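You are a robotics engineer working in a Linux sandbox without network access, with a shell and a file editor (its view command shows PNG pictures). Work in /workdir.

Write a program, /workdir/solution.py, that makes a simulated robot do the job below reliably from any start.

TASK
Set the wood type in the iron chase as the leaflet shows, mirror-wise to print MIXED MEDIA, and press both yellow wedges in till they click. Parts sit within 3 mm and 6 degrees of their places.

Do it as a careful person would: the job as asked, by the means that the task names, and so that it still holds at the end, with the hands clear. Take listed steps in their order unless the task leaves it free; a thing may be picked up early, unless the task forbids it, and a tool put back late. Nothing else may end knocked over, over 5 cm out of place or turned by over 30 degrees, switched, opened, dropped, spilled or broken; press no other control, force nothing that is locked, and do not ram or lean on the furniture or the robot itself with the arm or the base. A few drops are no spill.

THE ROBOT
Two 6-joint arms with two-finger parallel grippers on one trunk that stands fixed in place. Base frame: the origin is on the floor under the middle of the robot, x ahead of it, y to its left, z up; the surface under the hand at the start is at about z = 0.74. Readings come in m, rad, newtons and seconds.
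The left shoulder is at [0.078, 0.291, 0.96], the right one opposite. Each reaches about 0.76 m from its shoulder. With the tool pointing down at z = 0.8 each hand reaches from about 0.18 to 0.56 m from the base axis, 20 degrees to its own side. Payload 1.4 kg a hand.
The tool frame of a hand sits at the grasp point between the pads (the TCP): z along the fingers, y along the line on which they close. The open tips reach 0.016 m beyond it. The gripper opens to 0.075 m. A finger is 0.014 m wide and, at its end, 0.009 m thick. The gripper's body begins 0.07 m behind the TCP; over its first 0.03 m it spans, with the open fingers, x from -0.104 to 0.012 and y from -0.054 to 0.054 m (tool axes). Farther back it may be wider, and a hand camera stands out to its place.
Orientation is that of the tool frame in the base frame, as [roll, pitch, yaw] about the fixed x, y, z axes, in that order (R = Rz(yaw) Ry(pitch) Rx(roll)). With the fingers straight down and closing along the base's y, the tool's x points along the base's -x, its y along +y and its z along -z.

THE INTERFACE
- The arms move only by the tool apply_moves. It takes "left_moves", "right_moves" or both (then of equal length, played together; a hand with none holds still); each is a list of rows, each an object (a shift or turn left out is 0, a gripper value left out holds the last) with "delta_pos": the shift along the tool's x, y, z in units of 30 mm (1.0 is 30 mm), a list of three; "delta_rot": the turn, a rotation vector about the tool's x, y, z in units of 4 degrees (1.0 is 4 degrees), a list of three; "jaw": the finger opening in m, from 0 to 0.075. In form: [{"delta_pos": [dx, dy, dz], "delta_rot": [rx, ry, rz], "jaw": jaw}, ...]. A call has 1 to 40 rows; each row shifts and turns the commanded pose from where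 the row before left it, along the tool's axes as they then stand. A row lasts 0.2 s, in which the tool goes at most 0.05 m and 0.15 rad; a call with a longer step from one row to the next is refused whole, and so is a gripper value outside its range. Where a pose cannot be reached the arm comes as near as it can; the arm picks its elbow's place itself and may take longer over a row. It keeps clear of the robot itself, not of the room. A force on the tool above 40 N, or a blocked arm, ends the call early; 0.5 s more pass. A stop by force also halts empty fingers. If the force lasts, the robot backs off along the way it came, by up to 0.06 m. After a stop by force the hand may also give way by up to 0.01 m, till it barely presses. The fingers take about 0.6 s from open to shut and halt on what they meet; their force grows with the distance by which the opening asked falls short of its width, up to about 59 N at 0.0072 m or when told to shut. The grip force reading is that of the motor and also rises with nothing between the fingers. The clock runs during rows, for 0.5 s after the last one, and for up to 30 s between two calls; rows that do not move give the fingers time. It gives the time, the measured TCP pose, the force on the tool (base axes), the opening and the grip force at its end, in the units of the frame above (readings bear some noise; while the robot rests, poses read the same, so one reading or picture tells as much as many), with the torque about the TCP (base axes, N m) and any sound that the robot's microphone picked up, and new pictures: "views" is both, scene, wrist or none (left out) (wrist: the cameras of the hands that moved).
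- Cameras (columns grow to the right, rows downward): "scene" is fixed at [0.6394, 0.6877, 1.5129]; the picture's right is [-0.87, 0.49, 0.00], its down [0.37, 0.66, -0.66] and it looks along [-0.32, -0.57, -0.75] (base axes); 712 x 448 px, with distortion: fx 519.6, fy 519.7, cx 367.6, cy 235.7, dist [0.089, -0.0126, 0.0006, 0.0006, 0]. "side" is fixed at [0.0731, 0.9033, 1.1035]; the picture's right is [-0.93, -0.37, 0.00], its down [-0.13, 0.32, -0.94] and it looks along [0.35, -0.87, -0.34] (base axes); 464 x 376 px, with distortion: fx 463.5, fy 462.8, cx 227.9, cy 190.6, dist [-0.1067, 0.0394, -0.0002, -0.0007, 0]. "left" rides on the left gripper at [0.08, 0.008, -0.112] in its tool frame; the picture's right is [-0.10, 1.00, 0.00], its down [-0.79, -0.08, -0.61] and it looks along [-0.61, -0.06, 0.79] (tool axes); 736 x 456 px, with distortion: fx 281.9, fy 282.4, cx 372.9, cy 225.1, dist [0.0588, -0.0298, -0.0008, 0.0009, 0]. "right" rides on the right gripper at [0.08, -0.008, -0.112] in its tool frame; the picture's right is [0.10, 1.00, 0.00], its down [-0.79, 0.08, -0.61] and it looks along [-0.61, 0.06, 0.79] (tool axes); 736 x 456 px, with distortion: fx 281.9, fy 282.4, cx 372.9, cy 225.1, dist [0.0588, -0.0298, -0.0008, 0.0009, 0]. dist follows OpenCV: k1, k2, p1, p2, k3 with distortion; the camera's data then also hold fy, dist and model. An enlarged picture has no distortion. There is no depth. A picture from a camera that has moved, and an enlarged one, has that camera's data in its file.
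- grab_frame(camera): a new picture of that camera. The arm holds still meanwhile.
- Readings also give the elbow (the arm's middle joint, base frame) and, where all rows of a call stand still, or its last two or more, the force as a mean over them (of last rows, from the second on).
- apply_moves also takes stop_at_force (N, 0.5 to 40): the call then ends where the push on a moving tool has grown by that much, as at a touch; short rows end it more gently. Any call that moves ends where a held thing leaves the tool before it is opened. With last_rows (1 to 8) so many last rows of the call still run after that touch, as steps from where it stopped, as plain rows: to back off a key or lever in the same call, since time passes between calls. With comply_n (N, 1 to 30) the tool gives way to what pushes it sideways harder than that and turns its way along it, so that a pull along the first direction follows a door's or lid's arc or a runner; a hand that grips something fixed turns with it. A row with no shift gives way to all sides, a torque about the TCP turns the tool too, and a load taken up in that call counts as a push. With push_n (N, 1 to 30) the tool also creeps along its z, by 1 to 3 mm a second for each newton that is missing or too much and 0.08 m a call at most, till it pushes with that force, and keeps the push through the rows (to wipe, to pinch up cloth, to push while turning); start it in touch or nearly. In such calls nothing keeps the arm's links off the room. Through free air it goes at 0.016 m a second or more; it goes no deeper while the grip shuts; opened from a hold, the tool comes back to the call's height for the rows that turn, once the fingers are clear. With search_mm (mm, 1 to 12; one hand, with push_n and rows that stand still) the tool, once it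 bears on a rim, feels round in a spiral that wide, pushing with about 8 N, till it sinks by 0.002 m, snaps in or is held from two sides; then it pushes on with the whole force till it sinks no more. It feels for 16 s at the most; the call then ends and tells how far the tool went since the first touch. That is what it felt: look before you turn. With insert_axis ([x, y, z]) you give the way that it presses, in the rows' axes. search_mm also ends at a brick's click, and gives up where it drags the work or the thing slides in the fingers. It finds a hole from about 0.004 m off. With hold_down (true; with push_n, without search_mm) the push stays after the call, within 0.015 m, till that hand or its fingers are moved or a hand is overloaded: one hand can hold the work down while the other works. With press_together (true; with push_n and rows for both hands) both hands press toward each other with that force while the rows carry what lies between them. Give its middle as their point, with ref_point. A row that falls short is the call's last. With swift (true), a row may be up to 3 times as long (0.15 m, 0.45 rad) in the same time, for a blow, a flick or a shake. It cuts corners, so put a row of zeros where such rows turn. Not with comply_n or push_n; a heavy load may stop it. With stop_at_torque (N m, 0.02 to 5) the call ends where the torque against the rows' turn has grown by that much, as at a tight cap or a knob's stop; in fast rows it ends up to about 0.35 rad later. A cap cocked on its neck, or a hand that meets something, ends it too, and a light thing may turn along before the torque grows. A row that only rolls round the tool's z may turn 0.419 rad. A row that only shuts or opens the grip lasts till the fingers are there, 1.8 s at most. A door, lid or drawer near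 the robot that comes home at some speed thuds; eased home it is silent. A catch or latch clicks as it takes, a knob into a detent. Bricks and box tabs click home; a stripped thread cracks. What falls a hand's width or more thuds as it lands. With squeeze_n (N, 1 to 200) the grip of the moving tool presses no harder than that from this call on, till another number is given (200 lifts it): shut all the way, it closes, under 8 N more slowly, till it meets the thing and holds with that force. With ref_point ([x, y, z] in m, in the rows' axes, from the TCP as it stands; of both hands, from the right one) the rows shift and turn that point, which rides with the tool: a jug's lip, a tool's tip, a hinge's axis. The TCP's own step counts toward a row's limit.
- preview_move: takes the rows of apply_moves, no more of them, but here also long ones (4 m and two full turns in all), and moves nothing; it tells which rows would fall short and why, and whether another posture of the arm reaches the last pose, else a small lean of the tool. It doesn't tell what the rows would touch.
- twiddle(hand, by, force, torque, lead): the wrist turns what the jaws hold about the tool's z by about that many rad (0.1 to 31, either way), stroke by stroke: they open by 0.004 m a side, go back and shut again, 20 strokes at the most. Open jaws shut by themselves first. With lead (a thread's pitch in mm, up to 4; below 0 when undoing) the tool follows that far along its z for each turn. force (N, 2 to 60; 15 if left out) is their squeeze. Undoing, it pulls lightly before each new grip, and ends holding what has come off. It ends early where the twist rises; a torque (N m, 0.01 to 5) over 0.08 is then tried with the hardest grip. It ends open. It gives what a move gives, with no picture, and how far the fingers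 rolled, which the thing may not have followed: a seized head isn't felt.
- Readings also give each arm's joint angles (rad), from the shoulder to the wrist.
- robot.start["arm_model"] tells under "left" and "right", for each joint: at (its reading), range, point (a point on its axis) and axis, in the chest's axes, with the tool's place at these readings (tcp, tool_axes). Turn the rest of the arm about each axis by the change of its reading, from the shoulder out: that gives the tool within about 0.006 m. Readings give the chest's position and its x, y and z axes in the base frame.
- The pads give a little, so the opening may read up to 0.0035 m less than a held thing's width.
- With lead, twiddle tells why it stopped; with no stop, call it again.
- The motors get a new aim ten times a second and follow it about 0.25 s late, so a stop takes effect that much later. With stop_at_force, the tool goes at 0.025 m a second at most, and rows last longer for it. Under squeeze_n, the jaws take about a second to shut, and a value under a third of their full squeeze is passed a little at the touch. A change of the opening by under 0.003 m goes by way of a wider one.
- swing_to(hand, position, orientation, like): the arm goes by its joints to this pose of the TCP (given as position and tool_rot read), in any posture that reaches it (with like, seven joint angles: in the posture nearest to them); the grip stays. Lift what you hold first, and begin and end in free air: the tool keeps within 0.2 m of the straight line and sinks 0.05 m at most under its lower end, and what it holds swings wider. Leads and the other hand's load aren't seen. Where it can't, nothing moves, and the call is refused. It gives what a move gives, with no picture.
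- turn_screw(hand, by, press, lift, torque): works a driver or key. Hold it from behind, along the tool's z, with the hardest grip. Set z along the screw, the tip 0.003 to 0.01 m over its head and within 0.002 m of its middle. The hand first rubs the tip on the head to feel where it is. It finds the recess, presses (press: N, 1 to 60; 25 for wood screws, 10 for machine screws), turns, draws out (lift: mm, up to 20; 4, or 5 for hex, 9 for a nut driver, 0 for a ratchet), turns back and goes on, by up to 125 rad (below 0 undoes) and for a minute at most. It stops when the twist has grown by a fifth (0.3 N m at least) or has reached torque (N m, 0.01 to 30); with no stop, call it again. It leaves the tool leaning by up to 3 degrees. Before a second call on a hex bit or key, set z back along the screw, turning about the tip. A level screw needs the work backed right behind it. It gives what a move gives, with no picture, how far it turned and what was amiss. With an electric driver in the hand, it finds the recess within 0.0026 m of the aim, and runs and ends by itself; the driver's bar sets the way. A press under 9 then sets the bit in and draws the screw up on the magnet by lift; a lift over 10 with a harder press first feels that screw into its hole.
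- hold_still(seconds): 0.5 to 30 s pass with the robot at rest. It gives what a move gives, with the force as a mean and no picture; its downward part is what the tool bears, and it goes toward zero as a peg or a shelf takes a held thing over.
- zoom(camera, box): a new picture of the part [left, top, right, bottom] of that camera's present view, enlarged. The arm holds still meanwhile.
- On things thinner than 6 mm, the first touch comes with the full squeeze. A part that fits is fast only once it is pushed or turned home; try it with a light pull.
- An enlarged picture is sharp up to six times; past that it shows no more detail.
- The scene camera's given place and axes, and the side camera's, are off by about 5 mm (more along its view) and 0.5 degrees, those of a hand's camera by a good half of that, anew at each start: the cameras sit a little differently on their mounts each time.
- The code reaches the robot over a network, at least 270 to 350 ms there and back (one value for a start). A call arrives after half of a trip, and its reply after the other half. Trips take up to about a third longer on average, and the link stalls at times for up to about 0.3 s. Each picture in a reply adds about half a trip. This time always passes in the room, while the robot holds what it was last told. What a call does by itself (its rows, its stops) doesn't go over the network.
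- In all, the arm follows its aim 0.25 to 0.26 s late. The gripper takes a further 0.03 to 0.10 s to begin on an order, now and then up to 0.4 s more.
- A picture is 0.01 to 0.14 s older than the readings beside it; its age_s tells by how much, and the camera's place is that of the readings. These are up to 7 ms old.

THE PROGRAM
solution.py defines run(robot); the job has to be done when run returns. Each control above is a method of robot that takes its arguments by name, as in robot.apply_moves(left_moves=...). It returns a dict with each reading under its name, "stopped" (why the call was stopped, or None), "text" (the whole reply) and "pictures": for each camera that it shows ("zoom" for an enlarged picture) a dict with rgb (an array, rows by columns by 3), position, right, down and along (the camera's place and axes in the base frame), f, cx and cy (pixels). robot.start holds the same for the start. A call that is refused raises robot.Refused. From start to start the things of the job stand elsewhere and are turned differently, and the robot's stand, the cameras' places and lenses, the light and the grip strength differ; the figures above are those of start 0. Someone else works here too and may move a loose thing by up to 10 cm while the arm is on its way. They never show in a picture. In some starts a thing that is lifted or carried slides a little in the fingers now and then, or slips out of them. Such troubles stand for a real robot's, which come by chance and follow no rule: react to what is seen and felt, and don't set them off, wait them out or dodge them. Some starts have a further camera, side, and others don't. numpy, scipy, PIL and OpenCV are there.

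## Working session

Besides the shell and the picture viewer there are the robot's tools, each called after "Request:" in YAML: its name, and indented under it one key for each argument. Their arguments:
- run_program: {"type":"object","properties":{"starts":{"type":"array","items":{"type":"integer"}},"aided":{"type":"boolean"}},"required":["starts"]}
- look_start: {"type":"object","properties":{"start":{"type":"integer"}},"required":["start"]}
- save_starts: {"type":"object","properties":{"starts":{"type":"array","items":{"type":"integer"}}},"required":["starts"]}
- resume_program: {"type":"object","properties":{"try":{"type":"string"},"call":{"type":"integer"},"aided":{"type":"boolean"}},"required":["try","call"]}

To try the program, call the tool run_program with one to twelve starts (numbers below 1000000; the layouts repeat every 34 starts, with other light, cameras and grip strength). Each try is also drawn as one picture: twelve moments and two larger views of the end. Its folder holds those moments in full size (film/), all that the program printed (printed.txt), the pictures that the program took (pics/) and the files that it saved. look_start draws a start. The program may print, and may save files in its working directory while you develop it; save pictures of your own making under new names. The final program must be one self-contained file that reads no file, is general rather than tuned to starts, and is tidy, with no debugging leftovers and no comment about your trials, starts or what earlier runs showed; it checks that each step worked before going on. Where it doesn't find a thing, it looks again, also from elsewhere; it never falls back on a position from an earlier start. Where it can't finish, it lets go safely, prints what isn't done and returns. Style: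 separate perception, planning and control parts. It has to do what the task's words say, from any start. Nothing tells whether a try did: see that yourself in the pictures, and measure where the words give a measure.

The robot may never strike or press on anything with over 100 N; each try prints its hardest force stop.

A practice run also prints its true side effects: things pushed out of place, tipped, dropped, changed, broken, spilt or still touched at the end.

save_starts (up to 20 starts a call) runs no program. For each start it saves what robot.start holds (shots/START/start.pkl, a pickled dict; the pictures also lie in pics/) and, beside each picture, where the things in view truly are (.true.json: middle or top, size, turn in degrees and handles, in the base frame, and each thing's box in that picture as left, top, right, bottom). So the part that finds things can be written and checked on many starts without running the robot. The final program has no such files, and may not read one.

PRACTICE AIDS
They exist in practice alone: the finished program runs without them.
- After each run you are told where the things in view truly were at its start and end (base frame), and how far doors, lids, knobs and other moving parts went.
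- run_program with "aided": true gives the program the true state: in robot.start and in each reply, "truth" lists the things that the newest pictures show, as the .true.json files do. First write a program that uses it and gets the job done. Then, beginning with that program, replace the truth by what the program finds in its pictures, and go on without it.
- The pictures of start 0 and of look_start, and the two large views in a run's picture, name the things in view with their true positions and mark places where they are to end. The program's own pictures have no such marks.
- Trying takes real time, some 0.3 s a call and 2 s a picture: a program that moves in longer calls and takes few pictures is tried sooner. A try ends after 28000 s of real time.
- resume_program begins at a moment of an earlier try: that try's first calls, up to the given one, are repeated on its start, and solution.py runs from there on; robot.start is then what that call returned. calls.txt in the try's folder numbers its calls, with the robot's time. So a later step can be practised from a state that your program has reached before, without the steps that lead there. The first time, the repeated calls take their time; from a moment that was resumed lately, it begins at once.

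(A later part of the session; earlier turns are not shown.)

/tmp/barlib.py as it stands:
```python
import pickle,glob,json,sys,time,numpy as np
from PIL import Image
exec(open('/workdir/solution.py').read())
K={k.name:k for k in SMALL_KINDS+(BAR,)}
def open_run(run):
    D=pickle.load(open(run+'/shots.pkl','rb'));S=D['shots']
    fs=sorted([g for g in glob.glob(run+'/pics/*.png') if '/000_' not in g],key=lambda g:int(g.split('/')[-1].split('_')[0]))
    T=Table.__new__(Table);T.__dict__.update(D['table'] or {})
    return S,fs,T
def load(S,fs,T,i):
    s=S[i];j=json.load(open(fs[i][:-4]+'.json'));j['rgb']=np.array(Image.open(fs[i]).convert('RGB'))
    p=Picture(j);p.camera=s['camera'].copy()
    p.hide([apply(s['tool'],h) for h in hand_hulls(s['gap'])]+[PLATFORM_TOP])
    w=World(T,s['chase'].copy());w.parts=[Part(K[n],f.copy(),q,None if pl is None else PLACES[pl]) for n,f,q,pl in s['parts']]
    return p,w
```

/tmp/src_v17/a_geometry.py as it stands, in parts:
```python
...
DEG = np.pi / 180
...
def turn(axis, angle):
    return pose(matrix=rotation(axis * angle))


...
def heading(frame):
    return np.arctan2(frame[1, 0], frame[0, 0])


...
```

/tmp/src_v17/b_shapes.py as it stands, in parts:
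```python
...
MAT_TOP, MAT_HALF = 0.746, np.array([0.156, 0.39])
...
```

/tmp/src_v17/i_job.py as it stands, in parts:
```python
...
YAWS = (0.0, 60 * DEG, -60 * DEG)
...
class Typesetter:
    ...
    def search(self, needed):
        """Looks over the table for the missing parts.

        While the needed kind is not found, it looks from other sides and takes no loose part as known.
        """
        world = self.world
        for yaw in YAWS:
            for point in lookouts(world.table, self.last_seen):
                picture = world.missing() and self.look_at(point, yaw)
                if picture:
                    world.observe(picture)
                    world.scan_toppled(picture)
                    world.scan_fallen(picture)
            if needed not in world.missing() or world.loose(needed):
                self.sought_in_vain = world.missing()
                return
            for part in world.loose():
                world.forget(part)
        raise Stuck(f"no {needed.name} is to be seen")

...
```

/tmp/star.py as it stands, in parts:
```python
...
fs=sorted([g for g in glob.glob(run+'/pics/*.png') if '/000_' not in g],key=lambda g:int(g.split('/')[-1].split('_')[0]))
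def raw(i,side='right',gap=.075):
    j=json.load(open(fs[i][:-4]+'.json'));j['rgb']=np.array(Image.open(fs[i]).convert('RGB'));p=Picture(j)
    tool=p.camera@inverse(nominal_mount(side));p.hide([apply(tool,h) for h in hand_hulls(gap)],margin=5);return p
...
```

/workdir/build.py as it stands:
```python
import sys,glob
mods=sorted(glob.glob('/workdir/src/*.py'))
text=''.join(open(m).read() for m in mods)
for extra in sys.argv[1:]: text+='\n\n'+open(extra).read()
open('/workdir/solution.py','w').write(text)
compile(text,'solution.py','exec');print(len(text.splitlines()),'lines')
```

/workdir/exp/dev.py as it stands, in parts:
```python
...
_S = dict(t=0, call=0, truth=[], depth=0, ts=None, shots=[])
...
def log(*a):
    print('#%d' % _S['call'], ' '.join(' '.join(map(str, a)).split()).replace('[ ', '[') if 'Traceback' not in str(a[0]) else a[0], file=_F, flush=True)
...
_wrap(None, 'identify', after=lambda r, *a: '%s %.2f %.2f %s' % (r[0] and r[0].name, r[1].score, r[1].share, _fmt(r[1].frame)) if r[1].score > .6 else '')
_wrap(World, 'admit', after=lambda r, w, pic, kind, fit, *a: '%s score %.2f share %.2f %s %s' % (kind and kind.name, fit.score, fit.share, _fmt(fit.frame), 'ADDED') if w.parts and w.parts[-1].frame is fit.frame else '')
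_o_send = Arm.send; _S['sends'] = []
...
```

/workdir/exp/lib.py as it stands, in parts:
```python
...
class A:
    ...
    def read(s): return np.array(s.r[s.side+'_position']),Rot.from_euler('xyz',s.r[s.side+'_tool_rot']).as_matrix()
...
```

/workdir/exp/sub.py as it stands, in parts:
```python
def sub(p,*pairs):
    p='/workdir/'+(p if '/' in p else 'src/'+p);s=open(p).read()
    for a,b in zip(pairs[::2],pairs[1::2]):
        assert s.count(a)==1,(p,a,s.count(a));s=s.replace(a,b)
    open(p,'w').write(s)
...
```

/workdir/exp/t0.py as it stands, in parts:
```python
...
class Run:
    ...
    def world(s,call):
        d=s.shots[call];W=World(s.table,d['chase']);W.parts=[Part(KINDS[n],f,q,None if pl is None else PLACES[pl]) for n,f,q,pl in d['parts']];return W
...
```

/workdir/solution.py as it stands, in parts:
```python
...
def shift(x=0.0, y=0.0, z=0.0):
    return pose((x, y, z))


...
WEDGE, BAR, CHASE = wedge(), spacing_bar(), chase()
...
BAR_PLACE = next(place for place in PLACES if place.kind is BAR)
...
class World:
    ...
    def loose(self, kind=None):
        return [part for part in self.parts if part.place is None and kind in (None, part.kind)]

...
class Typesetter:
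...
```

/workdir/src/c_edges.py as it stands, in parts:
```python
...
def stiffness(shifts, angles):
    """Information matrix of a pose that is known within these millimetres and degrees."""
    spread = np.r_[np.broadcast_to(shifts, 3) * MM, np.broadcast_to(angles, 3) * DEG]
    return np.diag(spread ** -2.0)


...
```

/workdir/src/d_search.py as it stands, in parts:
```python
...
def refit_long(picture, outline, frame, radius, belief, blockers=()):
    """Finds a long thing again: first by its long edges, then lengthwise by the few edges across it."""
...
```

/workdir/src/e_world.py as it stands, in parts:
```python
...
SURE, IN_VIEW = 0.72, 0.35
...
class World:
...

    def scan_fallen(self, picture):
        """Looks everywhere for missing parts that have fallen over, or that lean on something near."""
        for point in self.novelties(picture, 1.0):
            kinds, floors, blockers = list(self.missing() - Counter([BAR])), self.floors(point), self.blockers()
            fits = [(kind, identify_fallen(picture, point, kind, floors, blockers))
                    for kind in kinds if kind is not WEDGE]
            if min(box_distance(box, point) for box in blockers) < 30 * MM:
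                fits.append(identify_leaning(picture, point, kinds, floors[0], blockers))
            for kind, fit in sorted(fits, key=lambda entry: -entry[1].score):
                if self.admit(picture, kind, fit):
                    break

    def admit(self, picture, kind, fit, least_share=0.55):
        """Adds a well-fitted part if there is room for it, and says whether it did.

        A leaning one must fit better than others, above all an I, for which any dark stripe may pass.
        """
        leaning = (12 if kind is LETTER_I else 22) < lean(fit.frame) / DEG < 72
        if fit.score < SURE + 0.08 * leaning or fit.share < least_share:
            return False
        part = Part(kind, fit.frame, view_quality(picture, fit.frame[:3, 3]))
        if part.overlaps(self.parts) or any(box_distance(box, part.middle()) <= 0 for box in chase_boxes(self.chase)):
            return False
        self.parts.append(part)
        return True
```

```bash
cd /workdir; export OMP_NUM_THREADS=1 OPENBLAS_NUM_THREADS=1
python3 - <<'EOF'
exec(open('/workdir/exp/sub.py').read())
sub('src/e_world.py','''    def scan_fallen(self, picture):''','''    def scan_fallen(self, picture, least_score):''')
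sub('src/e_world.py','''                if self.admit(picture, kind, fit):
                    break
''','''                if self.admit(picture, kind, fit, least_score=least_score):
                    break
''')
sub('src/e_world.py','''fit, least_share=0.55):''','''fit, least_share=0.55, least_score=SURE):''')
sub('src/e_world.py','''        if fit.score < SURE + 0.08 * leaning or''','''        if fit.score < (SURE + 0.08 if leaning else least_score) or''')
sub('src/i_job.py','''        While the needed kind is not found, it looks from other sides and takes no loose part as known.
''','''        While the needed kind is not found, it looks from other sides, takes no loose part as known,
        and asks less of the fit of a fallen part, whose plain sides stand out little from the mat.
''')
sub('src/i_job.py','''        for yaw in YAWS:
            for point in lookouts''','''        for rounds, yaw in enumerate(YAWS):
            for point in lookouts''')
sub('src/i_job.py','''world.scan_fallen(picture)''','''world.scan_fallen(picture, SURE - 0.04 * rounds)''')
EOF
sed -i 's/lambda r, w, pic, kind, fit, \*a: /lambda r, w, pic, kind, fit, *a, **k: /' exp/dev.py; grep -n "scan_fallen\|admit" exp/dry.py exp/dev.py | cut -c1-160
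python3 build.py; python3 exp/dry.py 13 | tail -2
python3 - <<'EOF'
import pickle,glob,numpy as np,collections
mv=collections.Counter();n=0
for f in sorted(glob.glob('/workdir/runs/*/shots.pkl')):
    try: S=pickle.load(open(f,'rb'))['shots']
    except Exception: continue
    n+=1;c=[np.array(t['centre']) for s in S for t in (s.get('truth') or []) if t['name']=='iron chase']
    if c and max(np.linalg.norm(x-c[0]) for x in c)>0.01: print(f,np.round(c[0],3),np.round(c[-1],3))
print(n)
EOF
```

```text
exp/dev.py:74:_wrap(World, 'admit', after=lambda r, w, pic, kind, fit, *a, **k: '%s score %.2f share %.2f %s %s' % (kind and kind.name, fit.score, fit.share, _f
2489 lines
The type is set and both wedges have clicked.
13 rows 2949 calls 301 pics 171 cpu 23
91
```

```bash
cd /workdir; export OMP_NUM_THREADS=1 OPENBLAS_NUM_THREADS=1; cp solution.py /tmp/solution_v18.py; rm -rf /tmp/src_v18; cp -r src /tmp/src_v18
cat exp/dev.py > /tmp/dev_inject.py; cat >> /tmp/dev_inject.py <<'EOF'
_real_slip = lengthwise_slip; _I = dict(done=False, blind=False)
def lengthwise_slip(*a):
    s = 0.0 if _I['blind'] else _real_slip(*a)
    if s: log('SLIP', s)
    return s
_o_adv = Typesetter.advance
def _adv(s, place):
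    C = _S.get('lastC') or [t for t in _S['truth'] if t['name'] == 'iron chase']
    natural = C and np.linalg.norm(np.array(C[0]['centre'][:2]) - (0.375, 0.076)) < 0.004
    if place is BAR_PLACE and not _I['done'] and not natural and s.world.loose(BAR):
        bar = s.world.loose(BAR)[0]; way = np.sign(-bar.frame[:2, 0] @ (bar.frame[:2, 3] - (0.3, 0)))
        bar.frame = bar.frame @ shift(way * 0.045); _I.update(done=True, blind=True); log('INJECT', way)
    return _o_adv(s, place)
Typesetter.advance = _adv
_o_insp = Typesetter.inspect
def _insp(s, arm, part):
    _I['blind'] = False
    return _o_insp(s, arm, part)
Typesetter.inspect = _insp
_o_set = Typesetter.set_in
def _set(s, entry, planned):
    try: return _o_set(s, entry, planned)
    finally: _I['blind'] = False
Typesetter.set_in = _set
EOF
python3 build.py /tmp/dev_inject.py; python3 -c "import ast;ast.parse(open('solution.py').read())"
```

```text
2631 lines
```

Request:
run_program:
  starts: [4240,11,13]
  aided: true

```text
start 4240: the program ran to its end; ended at 865 s after 383 calls; force stops 0; side effects: none; picture: runs/074_start4240/film.png
truly, at the start (base frame, m): iron chase middle [0.374, 0.076, 0.754], turned -90.0 degrees; letter m block middle [0.538, 0.298, 0.758], turned 60.0 degrees; letter i block middle [0.471, 0.047, 0.758], turned -163.0 degrees; letter x block middle [0.256, 0.409, 0.755], turned -26.0 degrees; letter e block middle [0.428, -0.298, 0.758], turned -4.0 degrees; letter d block middle [0.426, 0.425, 0.758], turned -117.0 degrees; red diamond block middle [0.535, -0.058, 0.758], turned -12.0 degrees; blue star block middle [0.27, 0.076, 0.757], turned 83.0 degrees; letter m block middle [0.409, 0.286, 0.758], turned 107.0 degrees; letter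 e block middle [0.472, -0.225, 0.758], turned -154.0 degrees; letter d block middle [0.278, 0.274, 0.758], turned -153.0 degrees; letter i block middle [0.301, -0.089, 0.758], turned 33.0 degrees; letter a block middle [0.492, 0.439, 0.758], turned -40.0 degrees; spacing bar middle [0.519, 0.075, 0.752], turned -88.0 degrees; yellow wedge middle [0.335, 0.414, 0.756], turned 116.0 degrees; yellow wedge middle [0.547, -0.267, 0.756], turned -51.0 degrees
truly, at the end (base frame, m): iron chase middle [0.374, 0.076, 0.754], turned -90.0 degrees; letter m block middle [0.345, 0.031, 0.763], turned -90.0 degrees; letter i block middle [0.345, 0.111, 0.763], turned 90.0 degrees; letter x block middle [0.404, 0.05, 0.763], turned -90.0 degrees; letter e block middle [0.345, 0.062, 0.763], turned -90.0 degrees; letter d block middle [0.345, 0.088, 0.763], turned -90.0 degrees; red diamond block middle [0.404, 0.135, 0.763], turned 89.0 degrees; blue star block middle [0.344, -0.002, 0.763], turned 90.0 degrees; letter m block middle [0.403, 0.0, 0.763], turned -90.0 degrees; letter e block middle [0.404, 0.077, 0.763], turned -90.0 degrees; letter d block middle [0.404, 0.104, 0.763], turned -90.0 degrees; letter i block middle [0.404, 0.026, 0.763], turned 90.0 degrees; letter a block middle [0.345, 0.136, 0.763], turned -90.0 degrees; spacing bar middle [0.374, 0.076, 0.757], turned -91.0 degrees; yellow wedge middle [0.404, 0.161, 0.762], turned -91.0 degrees; yellow wedge middle [0.346, 0.162, 0.762], turned 90.0 degrees
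The type is set and both wedges have clicked.

start 11: the program ran to its end; ended at 894 s after 414 calls; force stops 0; side effects: none; picture: runs/074_start11/film.png
truly, at the start (base frame, m): iron chase middle [0.382, 0.1, 0.754], turned -90.0 degrees; letter m block middle [0.416, 0.495, 0.757], turned -11.0 degrees; letter i block middle [0.422, -0.146, 0.758], turned 87.0 degrees; letter x block middle [0.286, 0.407, 0.758], turned 27.0 degrees; letter e block middle [0.564, -0.042, 0.758], turned 143.0 degrees; letter d block middle [0.269, 0.301, 0.755], turned -170.0 degrees; red diamond block middle [0.512, -0.17, 0.758], turned 119.0 degrees; blue star block middle [0.566, -0.234, 0.758], turned -146.0 degrees; letter m block middle [0.341, 0.261, 0.758], turned -10.0 degrees; letter e block middle [0.261, 0.067, 0.752], turned 3.0 degrees; letter d block middle [0.268, 0.174, 0.755], turned 45.0 degrees; letter i block middle [0.263, -0.064, 0.752], turned 16.0 degrees; letter a block middle [0.575, 0.242, 0.758], turned 83.0 degrees; spacing bar middle [0.527, 0.1, 0.752], turned -88.0 degrees; yellow wedge middle [0.406, 0.329, 0.756], turned 47.0 degrees; yellow wedge middle [0.353, -0.294, 0.756], turned 29.0 degrees
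truly, at the end (base frame, m): iron chase middle [0.383, 0.1, 0.754], turned -90.0 degrees; letter m block middle [0.353, 0.055, 0.763], turned -90.0 degrees; letter i block middle [0.354, 0.135, 0.763], turned 90.0 degrees; letter x block middle [0.412, 0.074, 0.763], turned -90.0 degrees; letter e block middle [0.353, 0.086, 0.763], turned -90.0 degrees; letter d block middle [0.412, 0.128, 0.763], turned -90.0 degrees; red diamond block middle [0.412, 0.159, 0.763], turned -90.0 degrees; blue star block middle [0.353, 0.022, 0.763], turned -90.0 degrees; letter m block middle [0.412, 0.024, 0.763], turned -90.0 degrees; letter e block middle [0.412, 0.102, 0.763], turned -90.0 degrees; letter d block middle [0.353, 0.112, 0.763], turned -90.0 degrees; letter i block middle [0.412, 0.051, 0.763], turned -90.0 degrees; letter a block middle [0.354, 0.16, 0.763], turned -90.0 degrees; spacing bar middle [0.383, 0.1, 0.757], turned 90.0 degrees; yellow wedge middle [0.412, 0.185, 0.762], turned 90.0 degrees; yellow wedge middle [0.353, 0.186, 0.762], turned 90.0 degrees
Setback: the spacing bar does not go in.
The type is set and both wedges have clicked.

start 13: the program ran to its end; ended at 1007 s after 459 calls; force stops 0; side effects: none; picture: runs/074_start13/film.png
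truly, at the start (base frame, m): iron chase middle [0.432, 0.05, 0.754], turned -90.0 degrees; letter m block middle [0.63, 0.12, 0.758], turned -89.0 degrees; letter i block middle [0.41, -0.095, 0.758], turned 106.0 degrees; letter x block middle [0.382, 0.269, 0.758], turned 61.0 degrees; letter e block middle [0.443, -0.277, 0.758], turned -86.0 degrees; letter d block middle [0.454, 0.211, 0.758], turned -97.0 degrees; red diamond block middle [0.61, -0.165, 0.758], turned -14.0 degrees; blue star block middle [0.323, 0.127, 0.756], turned -43.0 degrees; letter m block middle [0.565, 0.325, 0.758], turned 48.0 degrees; letter e block middle [0.349, -0.232, 0.758], turned -102.0 degrees; letter d block middle [0.313, -0.005, 0.755], turned -51.0 degrees; letter i block middle [0.377, -0.32, 0.758], turned 96.0 degrees; letter a block middle [0.458, 0.429, 0.758], turned -50.0 degrees; spacing bar middle [0.538, -0.219, 0.752], turned 86.0 degrees; yellow wedge middle [0.602, -0.092, 0.756], turned 93.0 degrees; yellow wedge middle [0.437, -0.387, 0.75], turned 85.0 degrees
truly, at the end (base frame, m): iron chase middle [0.433, 0.049, 0.754], turned -90.0 degrees; letter m block middle [0.403, 0.005, 0.763], turned -90.0 degrees; letter i block middle [0.462, 0.0, 0.763], turned 90.0 degrees; letter x block middle [0.462, 0.024, 0.763], turned -90.0 degrees; letter e block middle [0.403, 0.035, 0.763], turned -90.0 degrees; letter d block middle [0.462, 0.078, 0.763], turned -90.0 degrees; red diamond block middle [0.462, 0.109, 0.763], turned 90.0 degrees; blue star block middle [0.403, -0.029, 0.763], turned 90.0 degrees; letter m block middle [0.462, -0.026, 0.763], turned -90.0 degrees; letter e block middle [0.462, 0.051, 0.763], turned -90.0 degrees; letter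 d block middle [0.403, 0.062, 0.763], turned -90.0 degrees; letter i block middle [0.403, 0.084, 0.763], turned -90.0 degrees; letter a block middle [0.403, 0.109, 0.763], turned -90.0 degrees; spacing bar middle [0.433, 0.049, 0.757], turned -90.0 degrees; yellow wedge middle [0.403, 0.135, 0.762], turned 89.0 degrees; yellow wedge middle [0.462, 0.135, 0.762], turned 89.0 degrees
Setback: the spacing bar does not go in.
The type is set and both wedges have clicked.
```

```bash
cd /workdir; cp /tmp/solution_v18.py solution.py; for s in 4240 11 13; do echo "== $s"; grep -n "SLIP\|INJECT\|!!\|plan_move -> spacing\|inspect -> spacing\|advance ==== [67] \|measure -> .*spacing\|fit_held" runs/074_start$s/log.txt | awk '/advance ==== 6/{f=1} /advance ==== 7/{f=0} f' | cut -c1-170 | head -32; grep -c SLIP runs/074_start$s/log.txt; done
```

```text
== 4240
345:#149 advance ==== 6 spacing bar cpu 73
346:#149 plan_move -> spacing bar left cost 0.5 pitch +10 tool(x[-1. 0. -0.2] y[0. 1. 0.]) open 34 (516.0 78.9 744.6 | 1.0 -0.7 y-88.7) DIRECT
351:#152 measure -> spacing bar score 0.99 share 0.83 change [-1.6 -1.2 2. -1.1 0.3 0.5]
354:#154 measure -> spacing bar score 0.99 share 0.89 change [-1.9 0.8 -0.3 0.3 -0.2 0.2]
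360:#159 fit_held -> score 0.99 share 0.53 change [1.8 -0. 1. -0.3 -0.6 0.3]
365:#161 fit_held -> score 0.99 share 0.54 change [0.6 -0.1 -0.3 -0.2 0. -0. ]
371:#164 fit_held -> score 0.99 share 0.54 change [1.8 -0.2 -0.2 -0.6 -1. -0.3]
380:#167 measure -> SET spacing bar score 0.99 share 0.87 change [0.3 0.1 -0.1 0.6 -0.3 -0. ]
385:#167 inspect -> spacing bar inchase(0.3 -16.4 5.3 | -0.5 -0.3 y-0.0) TRUE(0.0 -16.0 4.5 | tilt 0 y-1) place [1.4 1.1]
386:#167 advance ==== 6 spacing bar cpu 76
404:#177 measure -> SET spacing bar score 0.96 share 0.47 change [-0.3 0.7 -0. -0.2 0.2 0. ]
408:#177 inspect -> spacing bar inchase(1.1 1.8 5.0 | -0.2 0.2 y0.0) TRUE(0.0 1.0 4.5 | tilt 0 y0) place [1.4 1.1]
0
== 11
319:#137 advance ==== 6 spacing bar cpu 57
320:#137 plan_move -> spacing bar left cost 1.3 pitch +30 tool(x[0.9 -0. -0.5] y[-0. -1. 0.]) open 34 (543.2 49.5 743.4 | -0.4 -0.9 y93.0) DIRECT
325:#140 measure -> spacing bar score 0.69 share 0.82 change [0.1 -0.3 4.9 0.6 0.6 -1.5]
329:#143 measure -> spacing bar score 0.77 share 0.89 change [0.3 1.1 -1.8 -0.6 0.8 0.1]
335:#148 fit_held -> score 0.70 share 0.61 change [0. 0. 1.6 -0.1 -0.2 -0.1]
340:#150 fit_held -> score 0.70 share 0.62 change [0. 0.1 -0.3 0. -0.2 -0. ]
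347:#154 fit_held -> score 0.56 share 0.63 change [0. -0.5 1.7 -0.2 -2.4 1. ]
352:#156 fit_held -> score 0.62 share 0.63 change [-0.3 0.2 -0.4 0. -1.2 -0.5]
360:#161 fit_held -> score 0.37 share 0.60 change [-0.2 -0. 3.2 -0.1 -0.9 0.2]
364:#162 !! Setback the spacing bar does not go in
366:#163 fit_held -> score 0.34 share 0.60 change [-0.1 -0.2 2.7 -0.1 -1.4 0.3]
370:#165 fit_held -> score 0.71 share 0.63 change [5.4 0.3 -0.5 -0. -5.7 -0.6]
376:#170 SLIP 0.04
377:#170 measure -> spacing bar score 0.99 share 0.62 change [45.7 0.5 1. -0.9 0.5 0.3]
378:#170 advance ==== 6 spacing bar cpu 61
379:#170 plan_move -> spacing bar left cost 0.4 pitch +5 tool(x[-1. 0. -0.1] y[0. 1. 0.]) open 34 (519.0 140.6 747.0 | -0.9 0.5 y79.5) DIRECT
382:#172 measure -> spacing bar score 0.99 share 0.90 change [4.5 -1.7 -0.5 1.3 -0.4 -0.2]
385:#174 measure -> spacing bar score 0.99 share 0.86 change [2.2 -0.2 1. -0.6 0.3 0.2]
390:#178 fit_held -> score 1.00 share 0.55 change [-1.1 -0.1 -0.7 0.2 0.4 -0.1]
395:#180 fit_held -> score 0.99 share 0.53 change [-0.3 -0. -0.1 0.1 -0.2 0. ]
403:#185 fit_held -> score 0.98 share 0.54 change [0.2 -0.1 -0.2 -0.1 -0.3 0. ]
411:#188 measure -> SET spacing bar score 0.99 share 0.87 change [-1.5 -0. 0.2 0.9 -0.5 0.1]
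417:#188 inspect -> spacing bar inchase(1.7 -20.0 4.1 | 0.0 -0.2 y-0.3) TRUE(0.0 -20.0 4.5 | tilt 0 y180) place [1.4 1.1]
418:#188 advance ==== 6 spacing bar cpu 63
434:#197 measure -> SET spacing bar score 0.86 share 0.50 change [-0.6 0.8 -0.1 0.1 0. -0.1]
439:#197 inspect -> spacing bar inchase(0.8 1.9 4.9 | 0.1 0.0 y-0.1) TRUE(0.0 1.0 4.5 | tilt 0 y180) place [1.4 1.1]
1
== 13
364:#158 advance ==== 6 spacing bar cpu 61
365:#158 plan_move -> spacing bar right cost 0.4 pitch +10 tool(x[-1. 0. -0.2] y[0. 1. 0.]) open 34 (537.3 -187.3 743.7 | -0.5 -0.8 y86.2) DIRECT
369:#160 measure -> spacing bar score 0.69 share 0.83 change [0. -2.6 1. 0.4 0.7 -0.7]
372:#162 measure -> spacing bar score 0.68 share 0.85 change [-0. 1.3 -1.2 -0.1 -0.2 0.1]
377:#166 fit_held -> score 0.73 share 0.52 change [-0. 0.1 -0.6 -0. 0.3 0.2]
382:#168 fit_held -> score 0.74 share 0.52 change [-0. -0. 0.1 0. 0.1 -0. ]
388:#171 fit_held -> score 0.69 share 0.52 change [3.1 -0.1 2.6 -0. -0.6 -0.4]
393:#173 fit_held -> score 0.69 share 0.49 change [0. 0. -0.6 -0. 0.8 0.1]
401:#178 fit_held -> score 0.64 share 0.49 change [2.4 -0.2 2.1 0. -0.4 -0.2]
405:#179 !! Setback the spacing bar does not go in
407:#180 fit_held -> score 0.66 share 0.49 change [-0. 0.1 -0.6 -0. 0.8 0.1]
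411:#182 fit_held -> score 0.66 share 0.49 change [0. 0.1 -0.8 -0. 0.9 0.1]
419:#187 SLIP -0.048
420:#187 measure -> spacing bar score 0.99 share 0.62 change [-48.9 0.8 -0.2 0.3 0.3 0.4]
421:#187 advance ==== 6 spacing bar cpu 64
422:#187 plan_move -> spacing bar left cost 0.8 pitch +20 tool(x[-0.9 0. -0.3] y[0. 1. 0.]) open 34 (388.3 -98.6 745.8 | 0.3 0.3 y-0.4) DIRECT
429:#190 measure -> spacing bar score 0.99 share 0.90 change [2.1 0.8 1.9 -0.4 -0.3 0.7]
432:#192 measure -> spacing bar score 0.94 share 1.00 change [1.1 1.2 -0.8 0.6 -0.1 0.2]
438:#197 fit_held -> score 0.83 share 0.61 change [-0.7 -0.1 0.4 -0. 0.2 -0.1]
443:#199 fit_held -> score 0.98 share 0.61 change [-0.5 0.1 0.2 -0. 0.1 0.1]
450:#203 fit_held -> score 0.91 share 0.58 change [0.5 -0.1 0. 0.1 -1. 0. ]
458:#206 measure -> SET spacing bar score 0.99 share 0.89 change [-0.2 0.1 0.3 0.5 0.1 0. ]
463:#206 inspect -> spacing bar inchase(0.8 -17.5 5.2 | -0.4 -0.1 y0.5) TRUE(1.0 -17.0 4.5 | tilt 0 y1) place [1.4 1.1]
464:#206 advance ==== 6 spacing bar cpu 66
482:#217 measure -> SET spacing bar score 0.80 share 0.51 change [-0.3 1. -0. 0.1 0.3 -0. ]
487:#217 inspect -> spacing bar inchase(1.1 2.1 5.0 | 0.1 0.3 y-0.0) TRUE(0.0 1.0 4.5 | tilt 0 y0) place [1.4 1.1]
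1
```

```bash
cd /workdir; export OMP_NUM_THREADS=1 OPENBLAS_NUM_THREADS=1
cat > /tmp/when.py <<'EOF'
exec(open('/tmp/star.py').read().split("if __name__")[0])
B=shift(0.519,0.075,MAT_TOP)@turn(Z,-88*DEG)
for i,side in ((44,'right'),(45,'right'),(47,'right'),(48,'right'),(49,'right'),(50,'right'),(51,'left'),(54,'left')):
    p=raw(i,side,.045)
    best=max((refit_long(p,BAR.outline,B@shift(x,y),.014,stiffness((20,20,6),(3,3,5))) for x in (0,-.035,-.07) for y in (-.015,0,.015)),key=lambda f:f.score+.3*min(f.share,.5))
    print(i,fs[i][-16:],'score %.2f share %.2f'%(best.score,best.share),np.round(best.frame[:3,3],3),round(heading(best.frame)/DEG),'slip',lengthwise_slip(p,best.frame))
import pickle
S=pickle.load(open('/workdir/runs/074_start4240/shots.pkl','rb'))['shots']
print('rerun: bar truth',sorted({tuple(np.round(t['centre'],2).tolist()) for s in S for t in s['truth'] if t['name']=='spacing bar'}))
EOF
python3 /tmp/when.py; grep -n "" runs/073_start4240/calls.txt | sed -n 128,162p | awk '{printf "%s %s %s; ",$1,$2,$4}'; echo; grep "measure -> " runs/074_start4240/log.txt | awk '{gsub(/[\[\]]/," "); for(i=1;i<=NF;i++) if($i=="change"){ if (sqrt($(i+1)^2+$(i+2)^2)>15) print}}' | head
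```

```text
44 ics/141_zoom.png score 0.99 share 0.84 [0.526 0.069 0.745] -90 slip 0.0
45 ics/145_zoom.png score 0.98 share 0.46 [0.524 0.078 0.745] -88 slip 0.0
47 ics/153_zoom.png score 0.92 share 0.40 [0.525 0.076 0.746] -88 slip 0.0
48 ics/155_zoom.png score 0.97 share 0.36 [0.523 0.096 0.746] -89 slip 0.0
49 ics/161_zoom.png score 0.95 share 0.25 [0.526 0.092 0.746] -90 slip 0.0
50 ics/164_zoom.png score 0.97 share 0.34 [0.525 0.094 0.747] -89 slip 0.0
51 ics/167_zoom.png score 0.98 share 0.54 [0.505 0.13  0.739] -91 slip 0.0
54 ics/176_zoom.png score 0.91 share 1.00 [0.512 0.128 0.74 ] -90 slip 0.0
rerun: bar truth [(0.36, 0.08, 0.76), (0.36, 0.08, 0.8), (0.37, 0.08, 0.76), (0.38, 0.08, 0.76), (0.52, 0.08, 0.75), (0.52, 0.08, 0.79)]
128:128 274.1 apply_moves; 129:129 274.4 zoom; 130:130 276.6 apply_moves; 131:131 277.9 apply_moves; 132:132 279.2 apply_moves; 133:133 284.5 apply_moves; 134:134 285.0 zoom; 135:135 286.8 apply_moves; 136:136 288.4 apply_moves; 137:137 288.8 zoom; 138:138 294.4 apply_moves; 139:139 298.7 apply_moves; 140:140 299.0 zoom; 141:141 306.9 apply_moves; 142:142 307.2 zoom; 143:143 309.4 apply_moves; 144:144 309.7 zoom; 145:145 311.6 apply_moves; 146:146 313.3 apply_moves; 147:147 317.5 apply_moves; 148:148 317.8 zoom; 149:149 323.1 apply_moves; 150:150 323.6 zoom; 151:151 325.6 apply_moves; 152:152 326.0 zoom; 153:153 328.2 apply_moves; 154:154 329.6 apply_moves; 155:155 331.5 apply_moves; 156:156 331.9 zoom; 157:157 340.3 apply_moves; 158:158 340.7 zoom; 159:159 342.6 apply_moves; 160:160 349.1 apply_moves; 161:161 349.4 zoom; 162:162 352.1 apply_moves; 
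```

```bash
cd /workdir; export OMP_NUM_THREADS=1 OPENBLAS_NUM_THREADS=1; python3 build.py; cmp solution.py /tmp/solution_v18.py && echo same; diff /tmp/solution_v17.py solution.py; awk 'length>120' solution.py | wc -l; grep -c "open(\|pickle\|truth" solution.py
```

```text
2489 lines
same
525c525,526
<     point = point - (outline.relief * (second > 0))[:, None] * outline.first
---
>     lit = raised & (outline.second @ frame[2, :3] > 0.35)
>     point = point - (np.where(lit, RELIEF * MM, outline.relief) * (second > 0))[:, None] * outline.first
775a777,790
> def lengthwise_slip(picture, frame, blockers=()):
>     """How far the bar has clearly gone along itself from a pose; its long edges would fit at any such shift."""
>     def support(x):
>         edges = visible_edges(picture, BAR.outline, frame @ shift(x), blockers)
>         if len(edges.index) == 0:
>             return 0.0
>         offset, strength = find_edges(picture, edges, reach)
>         return edges.trust @ (np.minimum(strength / 0.6, 1) * np.exp(-0.5 * (offset / reach) ** 2) - 0.4)
> 
>     reach = max(1.5, 0.8 * picture.detail(frame[:3, 3]))
>     best = max(np.arange(-120, 121, 8) * MM, key=lambda x: support(x) - abs(x) / 0.05)
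>     return best if support(best) > max(support(0), 0) + 5 else 0.0
> 
> 
1124,1126c1139,1142
<         if bar.place:
<             return refit_long(picture, BAR.outline, start, 5 * MM, stiffness((6, 4, 2), (0.7, 1.5, 3)), blockers)
<         return refit_long(picture, BAR.outline, start, 14 * MM, belief, blockers)
---
>         radius, tie = (5 * MM, stiffness((6, 4, 2), (0.7, 1.5, 3))) if bar.place else (14 * MM, belief)
>         fit = refit_long(picture, BAR.outline, start, radius, tie, blockers)
>         slip = lengthwise_slip(picture, fit.frame, blockers)
>         return refit_long(picture, BAR.outline, fit.frame @ shift(slip), 8 * MM, belief, blockers) if slip else fit
1230c1246
<     def scan_fallen(self, picture):
---
>     def scan_fallen(self, picture, least_score):
1239c1255
<                 if self.admit(picture, kind, fit):
---
>                 if self.admit(picture, kind, fit, least_score=least_score):
1242c1258
<     def admit(self, picture, kind, fit, least_share=0.55):
---
>     def admit(self, picture, kind, fit, least_share=0.55, least_score=SURE):
1248c1264
<         if fit.score < SURE + 0.08 * leaning or fit.share < least_share:
---
>         if fit.score < (SURE + 0.08 if leaning else least_score) or fit.share < least_share:
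2130c2146,2147
<         While the needed kind is not found, it looks from other sides and takes no loose part as known.
---
>         While the needed kind is not found, it looks from other sides, takes no loose part as known,
>         and asks less of the fit of a fallen part, whose plain sides stand out little from the mat.
2133c2150
<         for yaw in YAWS:
---
>         for rounds, yaw in enumerate(YAWS):
2139c2156
<                     world.scan_fallen(picture)
---
>                     world.scan_fallen(picture, SURE - 0.04 * rounds)
0
0
```

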